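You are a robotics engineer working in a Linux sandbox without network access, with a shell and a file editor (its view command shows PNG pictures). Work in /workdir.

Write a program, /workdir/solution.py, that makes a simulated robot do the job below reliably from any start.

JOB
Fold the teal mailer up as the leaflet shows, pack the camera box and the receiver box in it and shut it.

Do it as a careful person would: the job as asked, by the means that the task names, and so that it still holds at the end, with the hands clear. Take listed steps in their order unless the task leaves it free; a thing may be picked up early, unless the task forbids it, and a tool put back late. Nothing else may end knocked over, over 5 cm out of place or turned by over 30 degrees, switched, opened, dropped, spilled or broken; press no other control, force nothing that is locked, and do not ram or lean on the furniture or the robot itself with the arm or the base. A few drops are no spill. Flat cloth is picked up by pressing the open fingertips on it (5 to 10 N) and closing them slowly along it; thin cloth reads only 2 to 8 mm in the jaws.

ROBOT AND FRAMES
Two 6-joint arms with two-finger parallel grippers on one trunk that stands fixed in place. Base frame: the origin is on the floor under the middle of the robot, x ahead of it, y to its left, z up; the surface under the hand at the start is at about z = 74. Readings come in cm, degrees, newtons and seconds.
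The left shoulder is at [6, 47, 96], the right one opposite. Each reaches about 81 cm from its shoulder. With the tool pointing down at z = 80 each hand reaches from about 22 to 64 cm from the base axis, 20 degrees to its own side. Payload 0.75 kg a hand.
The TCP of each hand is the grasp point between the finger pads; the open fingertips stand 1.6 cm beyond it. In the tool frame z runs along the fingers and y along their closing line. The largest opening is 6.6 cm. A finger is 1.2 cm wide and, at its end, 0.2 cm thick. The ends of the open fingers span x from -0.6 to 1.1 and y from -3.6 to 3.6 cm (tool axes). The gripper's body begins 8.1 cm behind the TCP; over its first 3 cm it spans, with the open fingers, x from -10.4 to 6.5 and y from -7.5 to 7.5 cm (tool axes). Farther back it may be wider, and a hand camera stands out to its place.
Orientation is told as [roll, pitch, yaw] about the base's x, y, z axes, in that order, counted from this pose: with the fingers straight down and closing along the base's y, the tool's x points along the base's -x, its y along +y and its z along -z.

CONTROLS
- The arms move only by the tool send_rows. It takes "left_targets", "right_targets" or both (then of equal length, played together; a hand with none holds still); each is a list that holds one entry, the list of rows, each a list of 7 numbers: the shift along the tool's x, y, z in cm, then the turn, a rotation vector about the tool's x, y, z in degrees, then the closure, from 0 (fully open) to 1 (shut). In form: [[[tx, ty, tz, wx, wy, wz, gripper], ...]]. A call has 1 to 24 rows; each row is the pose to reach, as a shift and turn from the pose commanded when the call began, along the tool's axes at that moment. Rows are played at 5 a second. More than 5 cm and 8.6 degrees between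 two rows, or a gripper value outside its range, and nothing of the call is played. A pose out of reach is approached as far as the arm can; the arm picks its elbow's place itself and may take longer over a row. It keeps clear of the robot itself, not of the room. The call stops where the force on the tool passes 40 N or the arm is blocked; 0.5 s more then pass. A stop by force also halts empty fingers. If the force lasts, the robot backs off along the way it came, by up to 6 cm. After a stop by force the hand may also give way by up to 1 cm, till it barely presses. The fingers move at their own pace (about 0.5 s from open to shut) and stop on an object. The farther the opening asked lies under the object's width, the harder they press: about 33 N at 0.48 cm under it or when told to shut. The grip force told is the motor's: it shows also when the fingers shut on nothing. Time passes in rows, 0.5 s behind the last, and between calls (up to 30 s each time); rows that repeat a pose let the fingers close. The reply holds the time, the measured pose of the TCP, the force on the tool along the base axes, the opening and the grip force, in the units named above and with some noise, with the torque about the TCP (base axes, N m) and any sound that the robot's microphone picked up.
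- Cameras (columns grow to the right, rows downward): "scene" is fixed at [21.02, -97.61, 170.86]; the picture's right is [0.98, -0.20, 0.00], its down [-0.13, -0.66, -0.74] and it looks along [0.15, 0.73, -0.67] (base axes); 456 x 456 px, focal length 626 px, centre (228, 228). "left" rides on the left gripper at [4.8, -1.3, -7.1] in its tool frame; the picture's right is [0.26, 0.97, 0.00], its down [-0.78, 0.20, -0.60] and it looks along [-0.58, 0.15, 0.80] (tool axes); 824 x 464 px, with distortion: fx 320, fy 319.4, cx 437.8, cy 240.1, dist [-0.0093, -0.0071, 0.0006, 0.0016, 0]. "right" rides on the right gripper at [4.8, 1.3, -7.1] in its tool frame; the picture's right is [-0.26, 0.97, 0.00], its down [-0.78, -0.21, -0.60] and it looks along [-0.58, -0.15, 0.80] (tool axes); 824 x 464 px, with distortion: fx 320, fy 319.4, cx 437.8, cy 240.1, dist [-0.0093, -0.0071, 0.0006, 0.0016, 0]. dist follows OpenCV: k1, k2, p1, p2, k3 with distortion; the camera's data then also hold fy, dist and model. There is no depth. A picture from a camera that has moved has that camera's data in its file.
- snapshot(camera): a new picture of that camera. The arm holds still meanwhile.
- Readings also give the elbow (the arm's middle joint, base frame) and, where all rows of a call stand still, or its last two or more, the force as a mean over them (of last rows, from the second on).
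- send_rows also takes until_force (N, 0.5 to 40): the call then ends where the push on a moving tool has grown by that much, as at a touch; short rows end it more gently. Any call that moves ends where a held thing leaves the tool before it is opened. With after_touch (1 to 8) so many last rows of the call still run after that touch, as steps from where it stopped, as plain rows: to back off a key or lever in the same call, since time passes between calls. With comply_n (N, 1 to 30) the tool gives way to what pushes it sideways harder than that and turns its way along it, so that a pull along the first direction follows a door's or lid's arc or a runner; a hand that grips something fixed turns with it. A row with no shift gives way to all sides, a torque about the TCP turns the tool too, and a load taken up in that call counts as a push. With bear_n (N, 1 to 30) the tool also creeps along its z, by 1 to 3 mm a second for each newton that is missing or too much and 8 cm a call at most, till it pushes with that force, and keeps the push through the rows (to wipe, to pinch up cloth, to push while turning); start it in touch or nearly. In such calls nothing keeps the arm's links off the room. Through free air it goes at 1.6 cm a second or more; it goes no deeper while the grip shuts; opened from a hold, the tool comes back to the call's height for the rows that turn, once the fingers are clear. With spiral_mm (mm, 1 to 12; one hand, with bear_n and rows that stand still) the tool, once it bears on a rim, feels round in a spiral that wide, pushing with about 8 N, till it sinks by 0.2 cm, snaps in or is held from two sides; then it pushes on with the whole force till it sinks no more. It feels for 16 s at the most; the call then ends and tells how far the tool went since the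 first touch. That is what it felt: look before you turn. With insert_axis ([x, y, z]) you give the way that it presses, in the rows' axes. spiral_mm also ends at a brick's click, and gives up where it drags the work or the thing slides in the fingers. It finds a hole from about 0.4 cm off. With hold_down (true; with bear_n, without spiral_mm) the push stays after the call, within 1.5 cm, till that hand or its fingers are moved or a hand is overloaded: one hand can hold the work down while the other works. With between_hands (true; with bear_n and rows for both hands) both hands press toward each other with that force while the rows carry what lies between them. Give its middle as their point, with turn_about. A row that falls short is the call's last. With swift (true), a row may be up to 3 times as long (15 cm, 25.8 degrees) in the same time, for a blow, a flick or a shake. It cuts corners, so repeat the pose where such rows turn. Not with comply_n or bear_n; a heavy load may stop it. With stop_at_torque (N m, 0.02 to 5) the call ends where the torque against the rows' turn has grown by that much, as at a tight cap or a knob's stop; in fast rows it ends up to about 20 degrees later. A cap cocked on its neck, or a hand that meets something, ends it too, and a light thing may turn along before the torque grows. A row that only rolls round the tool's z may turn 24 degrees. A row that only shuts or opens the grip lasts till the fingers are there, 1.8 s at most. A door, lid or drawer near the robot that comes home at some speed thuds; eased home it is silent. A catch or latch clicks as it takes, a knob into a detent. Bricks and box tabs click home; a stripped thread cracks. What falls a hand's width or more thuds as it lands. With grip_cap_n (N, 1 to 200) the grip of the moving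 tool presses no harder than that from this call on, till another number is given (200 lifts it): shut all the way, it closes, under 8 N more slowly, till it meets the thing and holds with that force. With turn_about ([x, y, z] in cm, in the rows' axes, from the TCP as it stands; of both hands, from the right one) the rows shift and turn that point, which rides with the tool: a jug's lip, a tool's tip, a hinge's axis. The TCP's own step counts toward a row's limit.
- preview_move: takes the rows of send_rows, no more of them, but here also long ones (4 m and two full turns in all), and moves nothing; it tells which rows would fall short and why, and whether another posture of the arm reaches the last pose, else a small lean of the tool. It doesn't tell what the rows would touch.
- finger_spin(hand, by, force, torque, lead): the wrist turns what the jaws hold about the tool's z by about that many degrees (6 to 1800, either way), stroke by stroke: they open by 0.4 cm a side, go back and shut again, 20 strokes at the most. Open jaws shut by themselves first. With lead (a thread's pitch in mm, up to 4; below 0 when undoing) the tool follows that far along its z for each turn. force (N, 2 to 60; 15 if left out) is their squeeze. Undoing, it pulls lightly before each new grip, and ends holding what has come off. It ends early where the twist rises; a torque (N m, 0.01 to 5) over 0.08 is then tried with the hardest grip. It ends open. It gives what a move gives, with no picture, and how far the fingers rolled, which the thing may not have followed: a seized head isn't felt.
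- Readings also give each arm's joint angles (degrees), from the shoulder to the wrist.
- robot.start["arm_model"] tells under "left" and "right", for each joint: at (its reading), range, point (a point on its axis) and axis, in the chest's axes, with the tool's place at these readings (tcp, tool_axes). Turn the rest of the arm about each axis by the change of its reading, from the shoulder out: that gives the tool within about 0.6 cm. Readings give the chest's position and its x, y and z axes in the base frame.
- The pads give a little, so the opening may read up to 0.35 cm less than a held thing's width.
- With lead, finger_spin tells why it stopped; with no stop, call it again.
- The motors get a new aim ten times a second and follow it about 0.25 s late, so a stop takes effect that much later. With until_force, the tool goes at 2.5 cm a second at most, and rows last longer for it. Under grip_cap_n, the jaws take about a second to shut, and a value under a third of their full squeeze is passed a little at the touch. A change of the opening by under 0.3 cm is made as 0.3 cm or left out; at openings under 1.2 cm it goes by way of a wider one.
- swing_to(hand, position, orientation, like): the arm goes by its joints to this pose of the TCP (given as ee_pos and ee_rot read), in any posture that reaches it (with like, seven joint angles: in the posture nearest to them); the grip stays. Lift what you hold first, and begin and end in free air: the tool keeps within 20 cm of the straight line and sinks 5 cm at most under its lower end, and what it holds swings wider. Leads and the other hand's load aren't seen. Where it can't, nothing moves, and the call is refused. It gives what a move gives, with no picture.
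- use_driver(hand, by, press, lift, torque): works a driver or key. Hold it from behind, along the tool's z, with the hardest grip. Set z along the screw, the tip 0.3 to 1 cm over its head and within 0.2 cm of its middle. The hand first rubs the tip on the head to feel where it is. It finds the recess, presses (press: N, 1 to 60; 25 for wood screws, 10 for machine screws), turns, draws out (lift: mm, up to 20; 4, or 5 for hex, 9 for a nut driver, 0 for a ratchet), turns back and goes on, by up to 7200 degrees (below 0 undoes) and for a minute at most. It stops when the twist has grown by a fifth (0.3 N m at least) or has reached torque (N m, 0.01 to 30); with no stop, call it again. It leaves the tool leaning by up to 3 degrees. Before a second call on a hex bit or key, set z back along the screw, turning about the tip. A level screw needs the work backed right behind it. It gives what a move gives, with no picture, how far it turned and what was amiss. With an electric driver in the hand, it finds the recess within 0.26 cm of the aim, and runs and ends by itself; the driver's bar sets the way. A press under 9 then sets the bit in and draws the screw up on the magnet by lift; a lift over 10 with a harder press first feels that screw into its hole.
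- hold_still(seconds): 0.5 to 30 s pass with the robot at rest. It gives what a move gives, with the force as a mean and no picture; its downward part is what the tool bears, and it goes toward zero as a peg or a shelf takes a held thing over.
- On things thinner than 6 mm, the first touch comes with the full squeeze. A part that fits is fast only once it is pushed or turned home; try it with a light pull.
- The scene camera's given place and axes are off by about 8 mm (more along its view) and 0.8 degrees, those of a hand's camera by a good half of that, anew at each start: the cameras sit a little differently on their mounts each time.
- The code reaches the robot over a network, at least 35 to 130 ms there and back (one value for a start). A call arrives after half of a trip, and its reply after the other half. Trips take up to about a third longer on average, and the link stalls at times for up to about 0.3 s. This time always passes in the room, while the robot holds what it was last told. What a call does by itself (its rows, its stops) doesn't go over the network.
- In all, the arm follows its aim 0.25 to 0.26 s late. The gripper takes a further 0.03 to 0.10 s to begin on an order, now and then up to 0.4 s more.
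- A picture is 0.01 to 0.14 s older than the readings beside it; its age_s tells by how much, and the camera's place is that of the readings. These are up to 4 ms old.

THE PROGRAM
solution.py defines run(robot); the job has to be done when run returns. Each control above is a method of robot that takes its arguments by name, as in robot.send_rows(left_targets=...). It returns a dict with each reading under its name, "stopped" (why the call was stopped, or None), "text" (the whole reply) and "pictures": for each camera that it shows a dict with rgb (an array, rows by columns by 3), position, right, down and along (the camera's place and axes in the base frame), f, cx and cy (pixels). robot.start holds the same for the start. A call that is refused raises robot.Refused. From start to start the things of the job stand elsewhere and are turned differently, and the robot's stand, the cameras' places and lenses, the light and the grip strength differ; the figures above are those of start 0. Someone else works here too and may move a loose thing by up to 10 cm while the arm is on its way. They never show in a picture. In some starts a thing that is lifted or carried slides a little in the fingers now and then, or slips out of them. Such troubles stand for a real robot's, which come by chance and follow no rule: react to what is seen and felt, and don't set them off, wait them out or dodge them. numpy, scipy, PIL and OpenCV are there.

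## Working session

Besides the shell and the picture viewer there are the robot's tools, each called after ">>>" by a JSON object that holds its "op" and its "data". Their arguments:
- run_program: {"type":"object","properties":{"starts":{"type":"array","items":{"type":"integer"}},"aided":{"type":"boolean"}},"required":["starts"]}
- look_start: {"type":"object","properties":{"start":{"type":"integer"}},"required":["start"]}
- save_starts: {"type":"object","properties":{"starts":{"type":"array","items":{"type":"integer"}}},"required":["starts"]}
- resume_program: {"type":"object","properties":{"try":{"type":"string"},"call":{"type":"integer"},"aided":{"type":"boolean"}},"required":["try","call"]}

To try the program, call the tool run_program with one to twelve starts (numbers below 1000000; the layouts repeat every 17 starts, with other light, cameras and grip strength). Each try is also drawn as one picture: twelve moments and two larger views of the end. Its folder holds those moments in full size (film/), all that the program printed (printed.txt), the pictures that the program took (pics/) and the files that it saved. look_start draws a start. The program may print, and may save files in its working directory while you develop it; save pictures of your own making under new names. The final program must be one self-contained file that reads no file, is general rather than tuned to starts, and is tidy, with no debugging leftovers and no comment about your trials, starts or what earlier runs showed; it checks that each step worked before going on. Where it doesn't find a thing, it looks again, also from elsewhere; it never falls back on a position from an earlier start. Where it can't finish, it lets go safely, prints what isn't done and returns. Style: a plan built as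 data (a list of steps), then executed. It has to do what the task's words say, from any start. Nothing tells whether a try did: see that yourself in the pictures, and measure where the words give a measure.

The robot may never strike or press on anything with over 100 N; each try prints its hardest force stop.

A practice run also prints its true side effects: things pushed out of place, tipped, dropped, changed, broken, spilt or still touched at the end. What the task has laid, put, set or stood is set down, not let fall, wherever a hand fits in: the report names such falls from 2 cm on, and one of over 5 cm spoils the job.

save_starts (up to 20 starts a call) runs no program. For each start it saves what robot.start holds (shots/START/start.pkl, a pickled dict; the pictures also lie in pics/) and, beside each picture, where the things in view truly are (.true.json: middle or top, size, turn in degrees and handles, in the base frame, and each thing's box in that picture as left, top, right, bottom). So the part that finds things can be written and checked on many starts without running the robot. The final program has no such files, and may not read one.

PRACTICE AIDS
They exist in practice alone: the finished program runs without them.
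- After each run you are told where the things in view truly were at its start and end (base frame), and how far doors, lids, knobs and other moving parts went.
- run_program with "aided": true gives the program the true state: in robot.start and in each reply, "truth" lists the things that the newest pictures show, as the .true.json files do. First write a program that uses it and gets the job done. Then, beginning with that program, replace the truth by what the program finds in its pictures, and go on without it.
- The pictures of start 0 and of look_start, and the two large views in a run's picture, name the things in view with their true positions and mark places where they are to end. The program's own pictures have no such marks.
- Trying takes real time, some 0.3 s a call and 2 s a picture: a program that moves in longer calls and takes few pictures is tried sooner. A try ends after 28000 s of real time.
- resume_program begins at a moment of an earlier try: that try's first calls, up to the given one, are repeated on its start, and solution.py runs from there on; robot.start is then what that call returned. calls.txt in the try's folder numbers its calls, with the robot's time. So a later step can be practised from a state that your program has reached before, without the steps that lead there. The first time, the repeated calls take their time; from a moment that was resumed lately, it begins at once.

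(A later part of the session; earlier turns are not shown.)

```bash
cd /workdir; cat runs/110_start235/out.txt | cut -c1-220 | grep -n -E 'MARK|RETRY|STOP|hook|under|arc|lag' | tail -80
```

```text
3:MARK s0 call 43 t=72 
10:RETRY Trouble at 'set the camera box aside': a box is not in the jaws.
13:MARK s1 call 70 t=106 
21:MARK s2 call 86 t=134 
24:MARK s3 call 90 t=137 
29:MARK s4 call 102 t=155 
32:116 arc l tip[ 8.  13.   3.2] e[-0.4  0.3 -0.5] F[-1  6 -2] w6.60/1 LBe=37
40:MARK s5 call 138 t=253 LBe=-35 B=83
45:MARK s6 call 149 t=271 LBe=-34 B=80
48:162 arc l tip[-8.9 12.8  3.3] e[-0.5  0.2 -0.4] F[ 0  4 -4] w6.60/0 LFe=40
56:MARK s7 call 183 t=371 LFe=-4 RFe=-14 LBe=-38 F=89 B=82
61:MARK s8 call 195 t=388 LFe=-4 RFe=-14 LBe=-38 F=89 B=82
73:MARK s9 call 237 t=488 LFe=85 RFe=-14 LBe=86 F=85 B=83
85:MARK s10 call 277 t=587 LFe=85 RFe=72 LBe=86 RBe=84 F=86 B=83
88:289 arc l tip[-1.8 19.9  5.2] e[-0.3  0.3 -0.4] F[ 1  3 -4] w6.60/1 Li=36 Lt=17 Lo=2
90:296 under l tip[-1.5 21.8  0.7] e[-0.1  0.2 -0.1] F[-3  2  3] w6.57/0 
120:MARK s11 call 337 t=701 Lo=90 Lt=93 Li=86 LFe=90 RFe=72 LBe=90 RBe=83 F=88 B=88
123:351 arc r tip[-1.4 20.1  5.6] e[ 0.1  0.5 -0.1] F[1 6 0] w6.60/2 Rt=14 Ri=42
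125:358 under r tip[-1.5 21.7  0.8] e[0.  0.1 0.1] F[-3  2  3] w6.54/0 
160:RETRY Trouble at 'roll the right wall over its ears': the side wall's tabs did not click.
163:427 arc r tip[-2.1 19.4  5.2] e[-0.7 -0.3 -0.4] F[ 0  1 -4] w6.57/0 Ro=9 Rt=7 Ri=43
165:435 arc r tip[-2.  19.5  5.1] e[-0.6 -0.1 -0.5] F[ 0  1 -4] w6.57/0 Ro=10 Ri=41
167:443 arc r tip[-2.2 19.5  5.2] e[-0.8 -0.1 -0.4] F[ 1  1 -4] w6.57/0 Ro=10 Rt=7 Ri=41 F=89
169:452 under r tip[-1.7 21.8  0.7] e[-0.2  0.2 -0.1] F[-1  2 -2] w6.57/0 
204:RETRY Trouble at 'roll the right wall over its ears': the side wall's tabs did not click.
207:518 arc r tip[-2.2 19.4  5.3] e[-0.7 -0.2 -0.3] F[ 0  1 -3] w6.57/0 Ro=7 Rt=8 Ri=46
209:525 arc r tip[-2.1 19.5  5.3] e[-0.7 -0.1 -0.4] F[ 2 -1 -5] w6.57/0 Ro=7 Rt=7 Ri=45
211:534 arc r tip[-2.2 19.4  5.3] e[-0.7 -0.2 -0.3] F[-1  2 -4] w6.57/0 Ro=8 Rt=8 Ri=45
213:542 under r tip[-1.6 21.9  0.7] e[-0.1  0.3 -0.1] F[-2  1  3] w6.57/0 
248:RETRY Trouble at 'roll the right wall over its ears': the side wall's tabs did not click.
```

```bash
cd /workdir; for d in runs/110_*; do echo "== $d"; grep -E 'RETRY|STOP|NOT DONE|not done' $d/out.txt | cut -c1-200; done; wc -l src/*.py
```

```text
== runs/110_start207
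== runs/110_start213
== runs/110_start215
RETRY Trouble at 'lay the mailer square': the mailer did not slide to its place.
== runs/110_start225
== runs/110_start234
   STOP 514 stopped in row 4 (right hand): the held thing left the tool; the commanded pose is now the measured one
RETRY Trouble at 'fold the tuck flap in and shut the lid': the lid did not stay shut.
== runs/110_start235
RETRY Trouble at 'set the camera box aside': a box is not in the jaws.
RETRY Trouble at 'roll the right wall over its ears': the side wall's tabs did not click.
RETRY Trouble at 'roll the right wall over its ears': the side wall's tabs did not click.
RETRY Trouble at 'roll the right wall over its ears': the side wall's tabs did not click.
== runs/110_start236
== runs/110_start237
   STOP 492 stopped in row 4 (right hand): the held thing left the tool; the commanded pose is now the measured one
== runs/110_start245
== runs/110_start248
== runs/110_start257
RETRY Trouble at 'pack the camera box': a box is not in the jaws.
== runs/110_start28
RETRY Trouble at 'lay the mailer square': the mailer did not slide to its place.
  308 src/a_base.py
  107 src/b_model.py
  249 src/c_vision.py
  140 src/d_job.py
  295 src/e_fold.py
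  152 src/f_pack.py
  121 src/g_shut.py
  138 src/h_plan.py
 1510 total
```

```bash
cd /workdir; sed -n 118,250p runs/110_start235/out.txt | cut -c1-200
```

```text
333 clear  
337 look [37.1  0.7 -2.3] d [-0.5  0.2 -0.3] n 271 s [0. 0.] F=90/88 B=90/88 LFe=90/90 LBe=90/90 Lo=90/90 Lt=90/93 Li=90/86 RFe=87/72 RBe=88/83 0.3s
MARK s11 call 337 t=701 Lo=90 Lt=93 Li=86 LFe=90 RFe=72 LBe=90 RBe=83 F=88 B=88
## 12 roll the right wall over its ears
350 at r tip[-1.3 22.8  0.2] e[0.3 0.4 0. ] F[-3 15  2] w6.60/2 M=(37.6,0.6,74.1,-2.0,0)
351 arc r tip[-1.4 20.1  5.6] e[ 0.1  0.5 -0.1] F[1 6 0] w6.60/2 Rt=14 Ri=42
357 off r tip[-1.5 23.2  0.6] e[ 0.  0. -0.] F[-4  3  3] w6.54/0 Rt=-1 Ri=16
358 under r tip[-1.5 21.7  0.8] e[0.  0.1 0.1] F[-3  2  3] w6.54/0 
359 lift r tip[-1.5 21.4  1.6] e[ 0.   0.2 -0.2] F[ 0  1 -5] w6.54/0 Ro=2 Rt=1 Ri=17
360 lift r tip[-1.9 20.6  3. ] e[ 0.1  0.1 -0.1] F[ 4 -1 -6] w6.57/0 Ro=6 Rt=3 Ri=22
361 lift r tip[-2.5 19.6  4.3] e[ 0.1  0.4 -0.1] F[ 5 -3 -7] w6.57/0 Ro=11 Rt=6 Ri=26
362 bend r tip[-3.2 17.5  6.4] e[0.3 0.3 0.1] F[ 6 -1 -6] w6.57/1 Ro=20 Rt=13 Ri=38 RFe=73 F=87
363 bend r tip[-3.8 14.6  7.9] e[0.  0.1 0.2] F[ 0  3 -5] w6.57/0 Ro=25 Rt=20 Ri=59 RFe=74 F=86
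364 bend r tip[-4.2 11.3  8.5] e[-0.4 -0.2  0.1] F[-2  4  1] w6.54/0 Ro=6 Ri=39 RFe=75 F=88
365 bend r tip[-4.1  8.8  8.4] e[-0.3 -0.2  0. ] F[-3  5  2] w6.54/0 
366 bend r tip[-4.5  8.2  7.8] e[-0.7 -0.2 -0.4] F[-1  4  3] w6.54/0 
367 bend r tip[-4.5  7.9  7.1] e[-0.7  0.1 -0.7] F[-2  4  3] w6.54/0 
368 bend r tip[-4.3  7.5  6.8] e[-0.5  0.4 -0.8] F[-3  4  3] w6.54/0 
369 bend r tip[-4.   6.8  6.6] e[-0.3  0.3 -0.7] F[-2  5  3] w6.54/0 
370 shut r tip[-4.2  6.7  6.6] e[-0.4  0.3 -0.7] F[1 0 2] w0.00/20 Rt=5
372 over l tip[-0.2 -5.   6.4] e[ 0.2  0.2 -0. ] F[ 0 -1  2] w0.00/20 
380 back r tip[-1.3  8.9  6.2] e[-0.   0.1 -0. ] F[-1  1 -4] w4.59/0 Ro=5 Rt=4 Ri=29 M=(37.7,0.7,74.1,-3.0,0)
381 push l tip[ 0.1 -5.9  2.2] e[-0.1  0.1  0.1] F[-4  5  4] w0.00/20 
382 home l tip[-0.4 -7.5  2.1] e[-0.7 -0.5  0.5] F[-4  6  4] w0.00/20 
383 home l tip[-0.6 -8.5  2.2] e[-0.9 -0.8  0.7] F[-5  9  3] w0.00/20 
384 home l tip[-0.  -8.8  2.1] e[-0.3 -0.3  0.6] F[-6 17  2] w0.00/20 
385 press r tip[-1.6  8.2  6.1] e[-0.4 -0.6  0.4] F[-4  5  9] w4.65/2 
386 press r tip[-1.9  8.3  5.5] e[-0.6 -0.5  0.1] F[-1  3 12] w4.46/0 B=91 Li=87 M=(37.7,0.7,74.2,-3.0,0)
387 press r tip[-1.8  8.3  5.4] e[-0.6 -0.5  0.3] F[-2  5 21] w4.37/0 
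388 press r tip[-1.9  8.3  5.4] e[-0.6 -0.5  0.3] F[-4  5 28] w4.37/0 RBe=84 M=(37.7,0.7,74.3,-3.0,1)
389 press r tip[-1.9  8.4  5.3] e[-0.7 -0.4  0.3] F[-3  6 32] w4.37/0 M=(37.7,0.7,74.4,-2.0,1)
390 home l tip[-0.5 -7.6  2.1] e[-0.8 -0.6  0.4] F[ 6 -8 -5] w0.00/20 RBe=80 RFe=71 M=(37.6,0.8,74.1,-3.0,0)
391 home l tip[-0.5 -8.4  2.2] e[-0.8 -0.8  0.7] F[-4  6  4] w0.00/19 Ro=6 M=(37.5,0.8,74.1,-4.0,0)
392 home l tip[ 0.  -8.7  2.1] e[-0.3 -0.2  0.7] F[-4 15  2] w0.00/19 
393 press r tip[-2.   8.5  5.9] e[-0.7 -0.3  0.1] F[-4  5  8] w4.62/2 
394 press r tip[-1.9  8.3  5.7] e[-0.7 -0.5  0.3] F[-6  9 20] w4.31/0 RBe=83 M=(37.5,0.8,74.2,-4.0,0)
395 press r tip[-1.9  8.3  5.6] e[-0.7 -0.5  0.5] F[-3  8 24] w4.25/0 
396 press r tip[-2.   8.2  5.5] e[-0.8 -0.6  0.5] F[-5  9 29] w4.28/0 RBe=85 M=(37.5,0.8,74.4,-4.0,1)
397 press r tip[-2.   8.3  5.5] e[-0.8 -0.5  0.5] F[-4  6 34] w4.28/0 M=(37.5,0.8,74.4,-4.0,2)
399 free l tip[ 0.1 -5.7  2. ] e[-0.1  0.3 -0.1] F[ 5 -7 -5] w0.00/20 M=(37.6,0.8,74.4,-4.0,2)
400 off  RBe=78 M=(37.7,0.8,74.1,-3.0,0)
402 clear  
RETRY Trouble at 'roll the right wall over its ears': the side wall's tabs did not click.
414 look [37.1  1.  -3. ] d [-0.6  0.2 -0. ] n 317 s [0.01 0.  ] F=90/88 B=90/91 LFe=90/90 LBe=90/90 Lo=90/90 Lt=90/93 Li=90/87 RFe=86/71 RBe=84/78 Ro=6/6 Rt=-4/4 Ri=36/29 1.0s
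426 at r tip[-2.4 20.8  0.4] e[-1.  -1.7  0.4] F[-2  1  1] w6.57/0 Ro=5
427 arc r tip[-2.1 19.4  5.2] e[-0.7 -0.3 -0.4] F[ 0  1 -4] w6.57/0 Ro=9 Rt=7 Ri=43
434 at r tip[-2.4 20.7  0.5] e[-1.  -1.7  0.5] F[-2  2  0] w6.57/0 Ro=6 Ri=38
435 arc r tip[-2.  19.5  5.1] e[-0.6 -0.1 -0.5] F[ 0  1 -4] w6.57/0 Ro=10 Ri=41
442 at r tip[-2.5 20.8  0.4] e[-1.1 -1.6  0.3] F[-2  2  0] w6.57/0 Ro=7 Rt=6 Ri=37
443 arc r tip[-2.2 19.5  5.2] e[-0.8 -0.1 -0.4] F[ 1  1 -4] w6.57/0 Ro=10 Rt=7 Ri=41 F=89
451 off r tip[-1.6 23.1  0.6] e[-0.1 -0.1  0. ] F[ 1  0 -3] w6.57/0 Ro=5 Rt=4 Ri=29 M=(37.6,0.8,74.1,-3.0,0)
452 under r tip[-1.7 21.8  0.7] e[-0.2  0.2 -0.1] F[-1  2 -2] w6.57/0 
453 lift r tip[-1.4 21.3  1.8] e[ 0.   0.1 -0. ] F[ 3  0 -5] w6.57/0 
454 lift r tip[-2.2 20.4  3.1] e[-0.1 -0.  -0.1] F[ 4 -2 -5] w6.57/0 
455 lift r tip[-2.8 19.2  4.5] e[-0.2  0.   0.1] F[ 4 -2 -5] w6.57/0 Ro=9 Rt=6 Ri=36
456 bend r tip[-3.4 17.3  6.2] e[ 0.1  0.1 -0.2] F[ 5 -3 -5] w6.60/0 Ro=13 Rt=11 Ri=56 B=90
457 bend r tip[-3.9 14.4  7.9] e[-0.1 -0.1  0.2] F[ 1  2 -4] w6.57/0 Rt=16 Ri=79
458 bend r tip[-4.2 11.3  8.5] e[-0.4 -0.3  0.1] F[-4  3  2] w6.57/0 Ro=8 Ri=41 F=88
459 bend r tip[-4.2  9.   8.4] e[-0.4 -0.   0. ] F[-1  3  1] w6.57/0 
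460 bend r tip[-4.5  8.3  7.8] e[-0.7 -0.1 -0.4] F[-3  4  3] w6.57/0 
461 bend r tip[-4.4  8.   6.9] e[-0.6  0.2 -0.9] F[-2  4  4] w6.57/0 
462 bend r tip[-4.3  7.5  6.6] e[-0.5  0.4 -1. ] F[-3  4  3] w6.57/0 
463 bend r tip[-4.2  6.8  6.4] e[-0.4  0.3 -0.9] F[-3  5  2] w6.57/0 
464 shut r tip[-4.2  6.7  6.7] e[-0.4  0.3 -0.6] F[ 1 -1  2] w0.00/22 Rt=5
466 over l tip[-0.4 -5.1  6.4] e[-0.1  0.1 -0. ] F[ 0 -1  3] w0.00/22 Ri=40
471 back r tip[-1.4  9.   6. ] e[-0.2  0.2 -0.3] F[ 1  1 -4] w4.56/0 Ro=5 Rt=4 Ri=32 M=(37.8,1.6,74.1,-4.0,0)
472 push l tip[ 0.2 -5.8  2.1] e[0.  0.1 0. ] F[-4  7  3] w0.00/22 
473 home l tip[-0.3 -7.6  2. ] e[-0.6 -0.6  0.4] F[-5  6  3] w0.00/22 
474 home l tip[-0.7 -8.5  2.1] e[-1.  -0.8  0.6] F[-3  7  3] w0.00/22 M=(37.7,1.6,74.1,-4.0,0)
475 home l tip[ 0.1 -8.9  2. ] e[-0.2 -0.3  0.6] F[-7 18  2] w0.00/22 
476 press r tip[-1.6  8.3  6.1] e[-0.3 -0.5  0.3] F[-3  6 10] w4.59/1 RBe=79 Lt=92
477 press r tip[-1.9  8.6  5. ] e[-0.7 -0.2 -0.4] F[0 3 7] w4.62/1 Ro=3 Ri=31 B=91 M=(37.9,1.5,74.2,-4.0,0)
478 press r tip[-1.8  8.6  4.8] e[-0.5 -0.2 -0.3] F[ 0  4 15] w4.68/3 Ri=30 RFe=72 F=90
479 press r tip[-1.7  8.7  4.8] e[-0.5 -0.1 -0.3] F[ 0  2 23] w4.74/4 Ri=29 RFe=71
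480 press r tip[-1.7  8.7  4.8] e[-0.4 -0.1 -0.3] F[ 0  4 26] w4.77/5 Ri=28 M=(37.9,1.5,74.2,-4.0,1)
481 home l tip[-0.4 -7.6  1.9] e[-0.7 -0.6  0.3] F[ 5 -5 -5] w0.00/22 Ro=5 Ri=30 RFe=70 F=91 M=(37.2,1.3,74.1,-3.0,0)
482 home l tip[-0.5 -8.6  2.2] e[-0.8 -1.   0.7] F[-5  9  2] w0.00/22 M=(37.1,1.4,74.1,-3.0,0)
483 home l tip[ 0.1 -8.9  2.1] e[-0.2 -0.3  0.6] F[-4 16  1] w0.00/22 RBe=78
484 press r tip[-2.1  8.3  5.8] e[-0.8 -0.5  0. ] F[-4  5  8] w4.53/0 RBe=79
485 press r tip[-2.   8.2  5.7] e[-0.8 -0.6  0.3] F[-6  9 20] w4.31/0 RBe=82 M=(37.2,1.4,74.2,-3.0,0)
486 press r tip[-2.   8.1  5.6] e[-0.8 -0.7  0.4] F[-5  8 24] w4.25/0 
487 press r tip[-2.1  8.1  5.6] e[-0.8 -0.7  0.5] F[-4  6 31] w4.28/0 RBe=83 M=(37.2,1.4,74.3,-3.0,1)
488 press r tip[-2.2  8.2  5.5] e[-1.  -0.6  0.4] F[-5  6 34] w4.31/0 RBe=84 M=(37.2,1.4,74.5,-3.0,2)
490 free l tip[ 0.1 -5.8  2. ] e[-0.1  0.1 -0.1] F[ 6 -9 -5] w0.00/22 RBe=83
491 off  RBe=74 M=(37.3,1.3,74.1,-2.0,0)
493 clear  
RETRY Trouble at 'roll the right wall over its ears': the side wall's tabs did not click.
505 look [36.8  1.5 -2.1] d [-0.5  0.2 -0.1] n 322 s [0.02 0.  ] F=90/91 B=90/91 LFe=90/90 LBe=90/90 Lo=90/90 Lt=90/92 Li=90/87 RFe=84/70 RBe=80/74 Ro=5/5 Rt=-1/4 Ri=37/30 1.1s
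517 at r tip[-2.3 20.7  0.4] e[-0.9 -1.7  0.3] F[-1  2  2] w6.57/0 F=90 M=(37.3,1.2,74.1,-2.0,0)
518 arc r tip[-2.2 19.4  5.3] e[-0.7 -0.2 -0.3] F[ 0  1 -3] w6.57/0 Ro=7 Rt=8 Ri=46
524 at r tip[-2.4 20.8  0.4] e[-0.9 -1.6  0.4] F[-3  4  0] w6.57/0 Ro=6 Rt=6 Ri=39
525 arc r tip[-2.1 19.5  5.3] e[-0.7 -0.1 -0.4] F[ 2 -1 -5] w6.57/0 Ro=7 Rt=7 Ri=45
533 at r tip[-2.3 20.6  0.4] e[-0.8 -1.8  0.4] F[0 0 0] w6.57/0 Ro=6 Rt=6 Ri=39
534 arc r tip[-2.2 19.4  5.3] e[-0.7 -0.2 -0.3] F[-1  2 -4] w6.57/0 Ro=8 Rt=8 Ri=45
541 off r tip[-1.5 23.2  0.6] e[0. 0. 0.] F[ 2 -1  2] w6.57/0 Ro=5 Rt=4 Ri=30
542 under r tip[-1.6 21.9  0.7] e[-0.1  0.3 -0.1] F[-2  1  3] w6.57/0 
543 lift r tip[-1.6 21.5  1.7] e[-0.1  0.3 -0.2] F[ 0  1 -5] w6.57/0 
544 lift r tip[-2.2 20.6  3. ] e[-0.2  0.2 -0.1] F[ 4 -2 -5] w6.57/0 
545 lift r tip[-2.7 19.5  4.3] e[-0.1  0.3 -0.1] F[ 4 -2 -6] w6.57/0 Ro=8 Rt=5 Ri=35
546 bend r tip[-3.5 17.2  6.3] e[ 0.  0. -0.] F[ 4 -3 -6] w6.57/0 Ro=11 Rt=11 Ri=60 B=90 RFe=71 F=89
547 bend r tip[-3.9 14.5  7.7] e[-0.1 -0.  -0. ] F[ 0  2 -4] w6.57/0 Rt=15 Ri=81
548 bend r tip[-4.2 11.4  8.6] e[-0.5 -0.1  0.2] F[-2  5  1] w6.57/0 RBe=75 Ro=8 Ri=42
549 bend r tip[-4.   9.   8.4] e[-0.3 -0.1 -0. ] F[-2  3  2] w6.57/0 
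550 bend r tip[-4.5  8.2  8. ] e[-0.8 -0.2 -0.1] F[-2  5  2] w6.57/0 
551 bend r tip[-4.4  8.   7.1] e[-0.6  0.2 -0.6] F[-3  4  3] w6.57/0 
552 bend r tip[-4.2  7.6  6.7] e[-0.4  0.4 -0.8] F[-2  4  3] w6.57/0 
553 bend r tip[-4.1  6.9  6.6] e[-0.3  0.5 -0.7] F[-3  5  2] w6.57/0 
554 shut r tip[-4.2  6.7  6.7] e[-0.4  0.3 -0.6] F[ 1 -1  3] w0.00/22 Rt=5
556 over l tip[-0.2 -5.   6.4] e[ 0.1  0.2 -0. ] F[1 0 2] w0.00/22 M=(37.3,1.3,74.1,-2.0,0)
561 back r tip[-1.3  9.   6. ] e[-0.1  0.2 -0.2] F[-1  2 -3] w4.59/0 Ro=4 Rt=4 Ri=33 M=(37.4,2.1,74.1,-3.0,0)
562 push l tip[ 0.1 -5.7  2. ] e[-0.1  0.2 -0.1] F[-3  6  3] w0.00/22 
563 home l tip[-0.3 -7.5  2. ] e[-0.6 -0.5  0.4] F[-3  5  4] w0.00/22 
564 home l tip[-0.5 -8.5  2.1] e[-0.8 -0.8  0.6] F[-5  8  3] w0.00/21 Ro=5
565 home l tip[ 0.1 -8.8  2. ] e[-0.2 -0.2  0.5] F[-4 17  0] w0.00/22 
566 press r tip[-1.7  8.3  6. ] e[-0.5 -0.5  0.2] F[-3  4 10] w4.65/2 
567 press r tip[-1.8  8.4  5.5] e[-0.5 -0.5  0.2] F[-3  6 16] w4.46/0 RBe=76 B=91 M=(37.4,2.1,74.3,-3.0,1)
568 press r tip[-1.9  8.4  5.4] e[-0.6 -0.4  0.2] F[-4  7 22] w4.43/0 RBe=78 Ro=6 M=(37.4,2.1,74.8,-3.0,4)
569 press r tip[-1.9  8.4  5.2] e[-0.7 -0.4  0.2] F[-6 10 30] w4.34/0 RBe=81 Ro=8 M=(37.4,2.1,75.1,-3.0,6)
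570 press r tip[-2.   8.4  5.2] e[-0.7 -0.4  0.1] F[-4  8 32] w4.34/0 RBe=82 Ro=9 M=(37.4,2.1,75.4,-3.0,8)
571 home l tip[-0.4 -7.5  2. ] e[-0.7 -0.5  0.3] F[ 6 -8 -5] w0.00/22 RBe=81 Ro=5 Ri=32 RFe=67 M=(36.6,1.6,74.1,-1.0,0)
572 home l tip[-0.8 -8.7  2.2] e[-1.1 -1.1  0.7] F[-5  7  2] w0.00/22 
573 home l tip[-0.1 -9.1  2.2] e[-0.4 -0.5  0.7] F[-5 17  2] w0.00/22 
574 press r tip[-1.9  8.6  5.9] e[-0.7 -0.2  0.2] F[-2  5 11] w4.62/0 M=(36.7,1.6,74.1,0.0,0)
575 press r tip[-2.1  8.8  4.8] e[-0.9  0.  -0.6] F[-2  6 10] w4.65/1 RBe=82 Ro=3 M=(36.8,1.6,74.2,0.0,0)
576 press r tip[-2.   8.8  4.6] e[-0.7 -0.  -0.5] F[-3  5 17] w4.74/4 RBe=83 Ro=2 Ri=31 RFe=69 F=91 M=(36.8,1.6,74.1,0.0,0)
577 press r tip[-1.9  8.8  4.5] e[-0.7  0.  -0.5] F[-2  3 21] w4.80/5 Ri=30 M=(36.8,1.6,74.2,0.0,0)
578 press r tip[-1.9  8.8  4.5] e[-0.7  0.  -0.5] F[ 0  6 25] w4.80/6 
580 free l tip[ 0.1 -5.9  2. ] e[-0.   0.  -0.1] F[ 5 -7 -6] w0.00/23 Ro=4 M=(36.8,1.6,74.3,0.0,1)
581 off  RBe=84 Ri=32 M=(36.8,1.2,74.1,0.0,0)
583 clear  
RETRY Trouble at 'roll the right wall over its ears': the side wall's tabs did not click.
EXC gave up
```

```bash
cd /workdir; cat src/e_fold.py
```

```text
# ------------------------------------------------------------------------------------ folding

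WALL_FOLDS = {
    "back": (1, -32, ((0, 70, 105, 140), (58, 14, -35, -76)), (8.4, 5, tool(-90, 15, -90)), (0, 18.5, tool(-90, 18, -90))),
    "front": (-1, 38, ((0, 15, 30, 50, 75, 100, 125, 145, 162), (73, 78, 75, 60, 30, -5, -25, -42, -50)),
              (-8.4, 5, tool(-90, 15, -90)), (0, 18.5, tool(-90, 18, -90))),
}
ENDS = {"back": 1, "front": -1}
EAR_PUSH = {-45: (-108, 52, 0), 20: (-100, 52, 0), 90: (-78, 52, 0), 145: (-70, 54, -10)}
EAR_GRIPS = {"back": {90: (35, 90)}, "front": {0: (0, -90), 55: (-18, -90), 105: (-18, -90), 143: (3, -90)}}
INNER_PUSH = {82: (60, -0.5, -80, 34), 108: (80, -0.3, -78, 33), 160: (84, 0.3, -77, 35), 180: (72, 0.3, -77, 35)}
HOOK = tool(-90, 10, -90)
ON_FLAP = (0, 18.5, tool(-90, 15, 0))
ON_FLOOR = (-1.5, 5.3, tool(0, 10, 180))
BACKING_PAD = TIP + (-0.5, 2.3, 0)


def behind_wall(y, z, inward=0, down=0):
    """A goal with one finger behind a side wall and the other above its top."""
    return goal((0.8, y, z), tool(-85, 62, -40), 4.6, BACKING_PAD, (0, -inward, -down))


class Folder(Worker):

    def __init__(self, robot):
        super().__init__(robot)
        self.clicks_before = {}

    def press(self, goals, force=10, opening=0):
        """Pin the card to the table with the fingertips, at (x, y, axes) for each side."""
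        down = {side: goal((x, y, CARD), axes, opening, lowest_tip(axes)) for side, (x, y, axes) in goals.items()}
        self.approach({side: g._replace(point=g.point + 1.2 * EZ) for side, g in down.items()})
        self.body.move({self.arms[side]: [self.placed(side, g), self.placed(side, g._replace(push=-force * EZ))]
                        for side, g in down.items()}, step=0.5)

    def hook(self, side, x, y, length, angle, force=9, axes=HOOK):
        """Raise a flap that lies flat with its edge at y, while the other hand holds the blank: set
        a fingertip on the table, push it against the edge and follow the edge's arc.

        Returns how far the flap still holds the finger back."""
        pad = lowest_tip(axes, np.sign(axes[1, 1]) * OPEN / 2)
        edge = vec(x, y, 0.05)

        def at(point, push=(0, 0, 0)):
            return goal(point, axes, OPEN, pad, push)

        start = edge + 0.6 * EY
        self.approach({side: at(start + EZ)})
        self.go(side, at(start), at(start, -3 * EZ), step=0.4, dwell=1)
        edge[2] = self.tip_at(side, pad)[2]
        self.go(side, at(edge, -2 * EZ - force * EY), at(edge, -force * EY), step=0.15, dwell=2)
        self.note("at", side, pad)
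        self.go(side, *[at(edge + length * (rx(a) @ EY - EY), -force * (1 - max(a - 25, 0) / 80) * rx(a) @ EY)
                        for a in np.arange(angle, 0, -17 / length)[::-1]])
        self.note("arc", side, pad)
        return self.tip_at(side, pad)[1] - (y - length * (1 - cos(angle)))

    def slide(self, place, force=8):
        """Pin both outer walls, not too near the robot, and slide the blank to a new place."""
        def upright(side):
            reach = self.mailer.to_base((x, side * y, 0)) - self.arms[side].shoulder
            lean = np.degrees(np.arcsin(np.clip((np.hypot(*reach[:2]) - 53) / 20, 0, 0.7)))
            return tool(side * (bearing(reach) - self.mailer.place[2]), lean, side * bearing(reach) + twist)

        start, way = self.mailer.place, place - self.mailer.place
        x, y, twist = -2.5, 13.5, 55
        if not self.mailer.folds["back"]:
            x, twist = np.clip((28 - start[0] + y * abs(sin(start[2]))) / cos(start[2]), x, 4.5), 10
        self.press({side: (x, y, upright(side)) for side in self.arms}, force)
        paths = {side: [] for side in self.arms}
        for share in np.linspace(0, 1, 3 + int(max(np.hypot(*way[:2]) / 0.7, abs(way[2]) / 2.5))):
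            self.mailer.place = start + share * way
            for side, path in paths.items():
                axes = upright(side)
                path.append(self.placed(side, goal((x, y, CARD), axes, 0, lowest_tip(axes), -force * EZ)))
        for path in paths.values():
            for k in range(1, len(path)):
                heading = path[k].point - path[k - 1].point
                path[k] = path[k]._replace(push=path[k].push + 0.6 * force * heading / (np.linalg.norm(heading) + 0.01))
        self.body.move({self.arms[side]: path for side, path in paths.items()}, dwell=1)
        self.note("slid", LEFT)
        self.note("slid", RIGHT)
        self.rise(LEFT, RIGHT)

    def shift_tray(self, place):
        """Take the tray by its front wall and draw it to a new place."""
        def gripping(height, opening):
            return goal((-5.65, 4, height), tool(-90, 12, 0), opening)

        side = LEFT if self.mailer.place[1] > 0 else RIGHT
        self.approach({side: gripping(8, 5)})
        self.go(side, gripping(4, 5), gripping(4, 0.8), gripping(4, 0), step=1, dwell=3)
        self.note("grip", side)
        self.check_pinch(side)
        self.mailer.place = vec(*place)
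        self.go(side, gripping(4, 0), step=1, swing=3, dwell=1)
        self.go(side, gripping(4, 3), gripping(11, 3), step=1.5)
        self.note("shifted", side)

    def check_pinch(self, *sides):
        if any(self.arms[side].width < THINNEST for side in sides):
            raise Trouble("the fingers missed the card")

    def hold(self, side, x, y, axes, force=12, opening=0):
        self.press({side: (x, y, axes)}, force, opening)

    def fold_wall(self, side, wall):
        """Pinch an ear of the front or back wall and crease the wall far over by it, so that it
        springs back to upright."""
        end, slant, ear_path, holder, steady = WALL_FOLDS[wall]
        hinge = vec(5.65 * end, 0, CARD / 2)

        def pinching(angle, opening=0.0, back=0.0):
            self.mailer.folds.update({wall: min(angle, 147), (wall + " ear", side): np.interp(angle, *ear_path)})
            ear = ry(-end * angle) @ rx(np.interp(angle, *ear_path))
            axes = ear @ rz(slant) @ tool(-90, 90, -90)
            point = hinge + ry(-end * angle) @ vec(3 * end, 9, 0) + 2.2 * ear[:, 1]
            return goal(point - back * axes[:, 2], axes, opening, TIP + max(opening - 0.8, 0) / 2 * EY)

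        def scooping(y, z):
            axes = pinching(0).axes
            return goal((8.8 * end, y, z), axes, OPEN, lowest_tip(axes, OPEN / 2))

        self.hold(-side, *holder)
        self.hook(side, 8.4 * end, 14.15, 5.15, 45)
        self.rise(side, by=(0, 2.5, 0))
        self.go(side, scooping(15.3, 1.5), scooping(15.3, 0.55), dwell=1)
        self.note("low", side, scooping(0, 0).tip)
        self.go(side, scooping(13.8, 0.6), scooping(11.9, 0.9), step=0.5)
        self.note("in", side, scooping(0, 0).tip)
        self.go(side, pinching(0, OPEN), step=0.5, dwell=1)
        self.go(side, pinching(0, 0.8), pinching(0), step=0.4, dwell=2)
        self.note("shut", side)
        self.check_pinch(side)
        self.rise(-side)
        self.hold(-side, *steady, force=8)
        self.go(side, *[pinching(a) for a in range(5, 161, 5)], dwell=1)
        self.robot.hold_still(seconds=30)
        self.note("held", side)
        self.go(side, *[pinching(a) for a in range(155, 94, -5)], dwell=1)
        self.note("back", side)
        self.go(side, pinching(95)._replace(opening=2.5), pinching(90, back=7)._replace(opening=2.5))
        self.note("off", side)
        self.rise(-side)

    def on_ear(self, side, wall, wall_angle, angle, reach, height):
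        """A point on a standing ear, and the ear's axes."""
        end = ENDS[wall]
        standing = ry(-end * wall_angle)
        ear = standing @ rx(angle)
        return vec(5.65 * end, 0, CARD / 2) + standing @ vec(height * end, 9, 0) + reach * ear[:, 1], ear

    def push_ear(self, side, wall="back", most=145):
        """Push an ear far round with the shut fingers, so that it springs back to square."""
        def pushing(angle, back=0.0):
            self.mailer.folds[wall + " ear", side] = max(angle, rests)
            point, ear = self.on_ear(side, wall, self.mailer.folds[wall], angle, 4.0, 1.7)
            axes = tool(*between(EAR_PUSH, angle))
            return goal(point - 0.5 * ear[:, 2] - back * axes[:, 2], axes, 0)

        rests = self.mailer.folds[wall + " ear", side]
        first = min(rests, 60) - 35
        self.approach({side: pushing(first, 5)}, above=1.5)
        self.go(side, *[pushing(a) for a in np.arange(most, first - 1, -10)[::-1]], dwell=1)
        self.note("ear", side)
        self.robot.hold_still(seconds=8)
        rests = 86
        self.go(side, *[pushing(a) for a in range(most - 10, 59, -10)], pushing(60, 6))
        self.note("off")

    def square_ear(self, side, wall, most=90):
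        """Pinch a standing ear, crease it by turning the hand, and leave it square with its wall upright."""
        def pinching(wall_angle, angle, opening=0.0, back=0.0):
            self.mailer.folds.update({wall: wall_angle, (wall + " ear", side): angle})
            point, ear = self.on_ear(side, wall, wall_angle, angle, 3.2, 3.6)
            lean, spin = between(EAR_GRIPS[wall], angle)
            axes = ear @ rz(ENDS[wall] * (lean - 90)) @ tool(-90, 90, spin)
            return goal(point - back * axes[:, 2], axes, opening)

        standing, first = self.mailer.folds[wall], self.mailer.folds[wall + " ear", side]
        self.approach({side: pinching(standing, first, 5, 4)}, above=3)
        self.go(side, pinching(standing, first, 5), pinching(standing, first, 0.8), pinching(standing, first), step=1, dwell=2)
        self.note("shut", side)
        self.check_pinch(side)
        if most > 90:
            self.go(side, *[pinching(86, a) for a in np.arange(most, first, -10)[::-1]], dwell=1)
            self.note("over", side)
            self.robot.hold_still(seconds=8)
            self.go(side, *[pinching(86, a) for a in range(most - 10, 90, -10)])
        self.go(side, pinching(93, 92), dwell=2)
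        self.note("square", side)
        self.go(side, pinching(92, 92, 2), pinching(88, 88, 2.5, 6))
        self.note("off")

    def on_wall(self, side, outer, top, inner, reach):
        """The point on the inner wall's face at `reach` from its crease, with the wall so bent."""
        self.mailer.folds.update({("outer", side): outer, ("top", side): top, ("inner", side): inner})
        return (vec(0, 9.33, CARD / 2) + rx(outer) @ (6.3 * EY + rx(top) @ (0.67 * EY + rx(inner) @ vec(0, reach, -CARD / 2))))[1:]

    def roll_wall(self, side):
        """Raise a side wall and bend its inner half over the ears, while the other hand holds the floor.
        The finger pushes close to the creases, so that the narrow top of the wall turns first."""
        def scoop(y, z, push=(0, 0, 0), opening=OPEN):
            high = np.clip((z - 2) / 5, 0, 1)
            return goal((ON_FLOOR[0] - 2.3 * high, y, z), tool(-90 + 5 * high, 46 + 8 * high, 90), opening, TIP - opening / 2 * EY, push)

        for _ in range(3):
            caught = self.hook(side, ON_FLOOR[0], 22.43, 6.8, 54, 10, tool(-90, 10, 90)) > 0.05
            self.rise(side, by=(0, 3, 0))
            if caught:
                break
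        self.on_wall(side, 0, 4, 6, 0)
        self.approach({side: scoop(23.2, 0.6)}, above=3)
        self.note("off", side, TIP - OPEN / 2 * EY)
        self.go(side, scoop(21.6, 0.8), step=0.4, dwell=1)
        self.note("under", side, TIP - OPEN / 2 * EY)
        if self.tip_at(side, TIP - OPEN / 2 * EY)[1] > 22.2:
            raise Trouble("the finger did not get under the side wall")
        for point in ((21.2, 1.8), (20.4, 3.1), (19.2, 4.4)):
            self.go(side, scoop(*point), step=0.6, dwell=1)
            self.note("lift", side, TIP - OPEN / 2 * EY)
        for bent, push in (((30, 8, 20, 3.2), 2), ((50, 5, 18, 2.3), 2), ((72, 3, 16, 1.6), 3), ((90, 3, 16, 1.3), 3),
                           ((90, 20, 22, 1.3), 6), ((90, 40, 22, 1.4), 6), ((90, 52, 22, 1.8), 5), ((90, 60, 22, 2.4), 4)):
            self.go(side, scoop(*self.on_wall(side, *bent), push * rx(sum(bent[:3])) @ EZ), step=0.6, dwell=1)
            self.note("bend", side, TIP - OPEN / 2 * EY)
        self.go(side, scoop(*self.on_wall(side, *bent), push * rx(sum(bent[:3])) @ EZ, 0), step=0.6, dwell=3)
        self.note("shut", side)

    def at_inner_wall(self, side, bend, reach=5.2, push=(0, 0, 0)):
        """A goal for the far hand: its shut fingers on the inner wall when that is bent so far."""
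        top, x, heading, lean = between(INNER_PUSH, bend)
        y, z = self.on_wall(side, 90, top, bend - top, reach)
        return goal((x, -y, z), tool(heading, lean, 180 + heading), 0, push=push)

    def reach_over(self, side):
        """Take the far hand off the floor and lay it on the inner wall."""
        self.rise(-side, by=(0, 0.5, 10))
        over = self.at_inner_wall(side, 82, 3.2)
        self.go(-side, over._replace(point=over.point + 1.5 * EZ), over, self.at_inner_wall(side, 97, 3.5),
                step=1, dwell=1)
        self.note("over", -side)

    def back_up(self, side):
        """Bring the near hand behind the outer wall, and press that upright."""
        self.approach({side: behind_wall(15.5, 3.8)}, above=3)
        self.go(side, behind_wall(12.5, 4.4), behind_wall(9.5, 5.3), step=0.7, dwell=1)
        self.note("back", side)

    def shove_home(self, side):
        """Push the inner wall's tabs over the floor, until only the wall lies between the two hands."""
        def shove(bend, force):
            self.both({-side: [self.at_inner_wall(side, bend, push=force * vec(0, -1, 0.25))],
                       side: [behind_wall(9.5, 5.2, force + 2, force / 4)]}, step=0.4, dwell=1)
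            self.note("home", -side)
            return self.tip_at(side, BACKING_PAD)[1] + self.tip_at(-side)[1]

        for state in ((163, 3), (170, 5), (175, 6), (178, 7), (180, 9), (180, 11), (180, 13), (180, 15)):
            if shove(*state) < 1.3:
                shove(180, 8)
                return True
        return False

    def press_ridge(self, side):
        """Press the wall's top down with the near hand's upper finger until the tabs click."""
        for z, force in ((4.8, 4), (4.4, 10), (4.2, 15), (4.1, 20), (4.1, 24)):
            self.both({-side: [self.at_inner_wall(side, 180, 9.6 - z, (0, -5, -1))],
                       side: [behind_wall(9.5, z, 5, force)]}, step=0.4, dwell=2)
            self.note("press", side)
            if force >= 20 and self.is_locked(side):
                break

    def is_locked(self, side):
        return self.body.clicks >= self.clicks_before.setdefault(side, self.body.clicks) + 2

    def lock_wall(self, side):
        """Push the inner wall home with the far hand against the near one, and lock its tabs."""
        self.go(-side, self.at_inner_wall(side, 102, 4.4),
                *[self.at_inner_wall(side, bend) for bend in range(110, 151, 10)], step=0.7, dwell=1)
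        self.note("push", -side)
        for _ in range(2):
            if not self.is_locked(side) and self.shove_home(side):
                self.press_ridge(side)
        self.both({-side: [self.at_inner_wall(side, 180, 5.4)], side: [behind_wall(9.5, 4.2, 0, 14)]})
        self.go(-side, self.at_inner_wall(side, 150), step=0.6, dwell=1)
        self.note("free", -side)
        self.go(side, behind_wall(9.5, 5.2), behind_wall(11, 6))
        self.note("off")
        self.rise(-side, by=(-1, 3, 9))
        self.rise(side, by=(0, 5, 5))
        self.note("clear")

    def note(self, *a):
        pass
```

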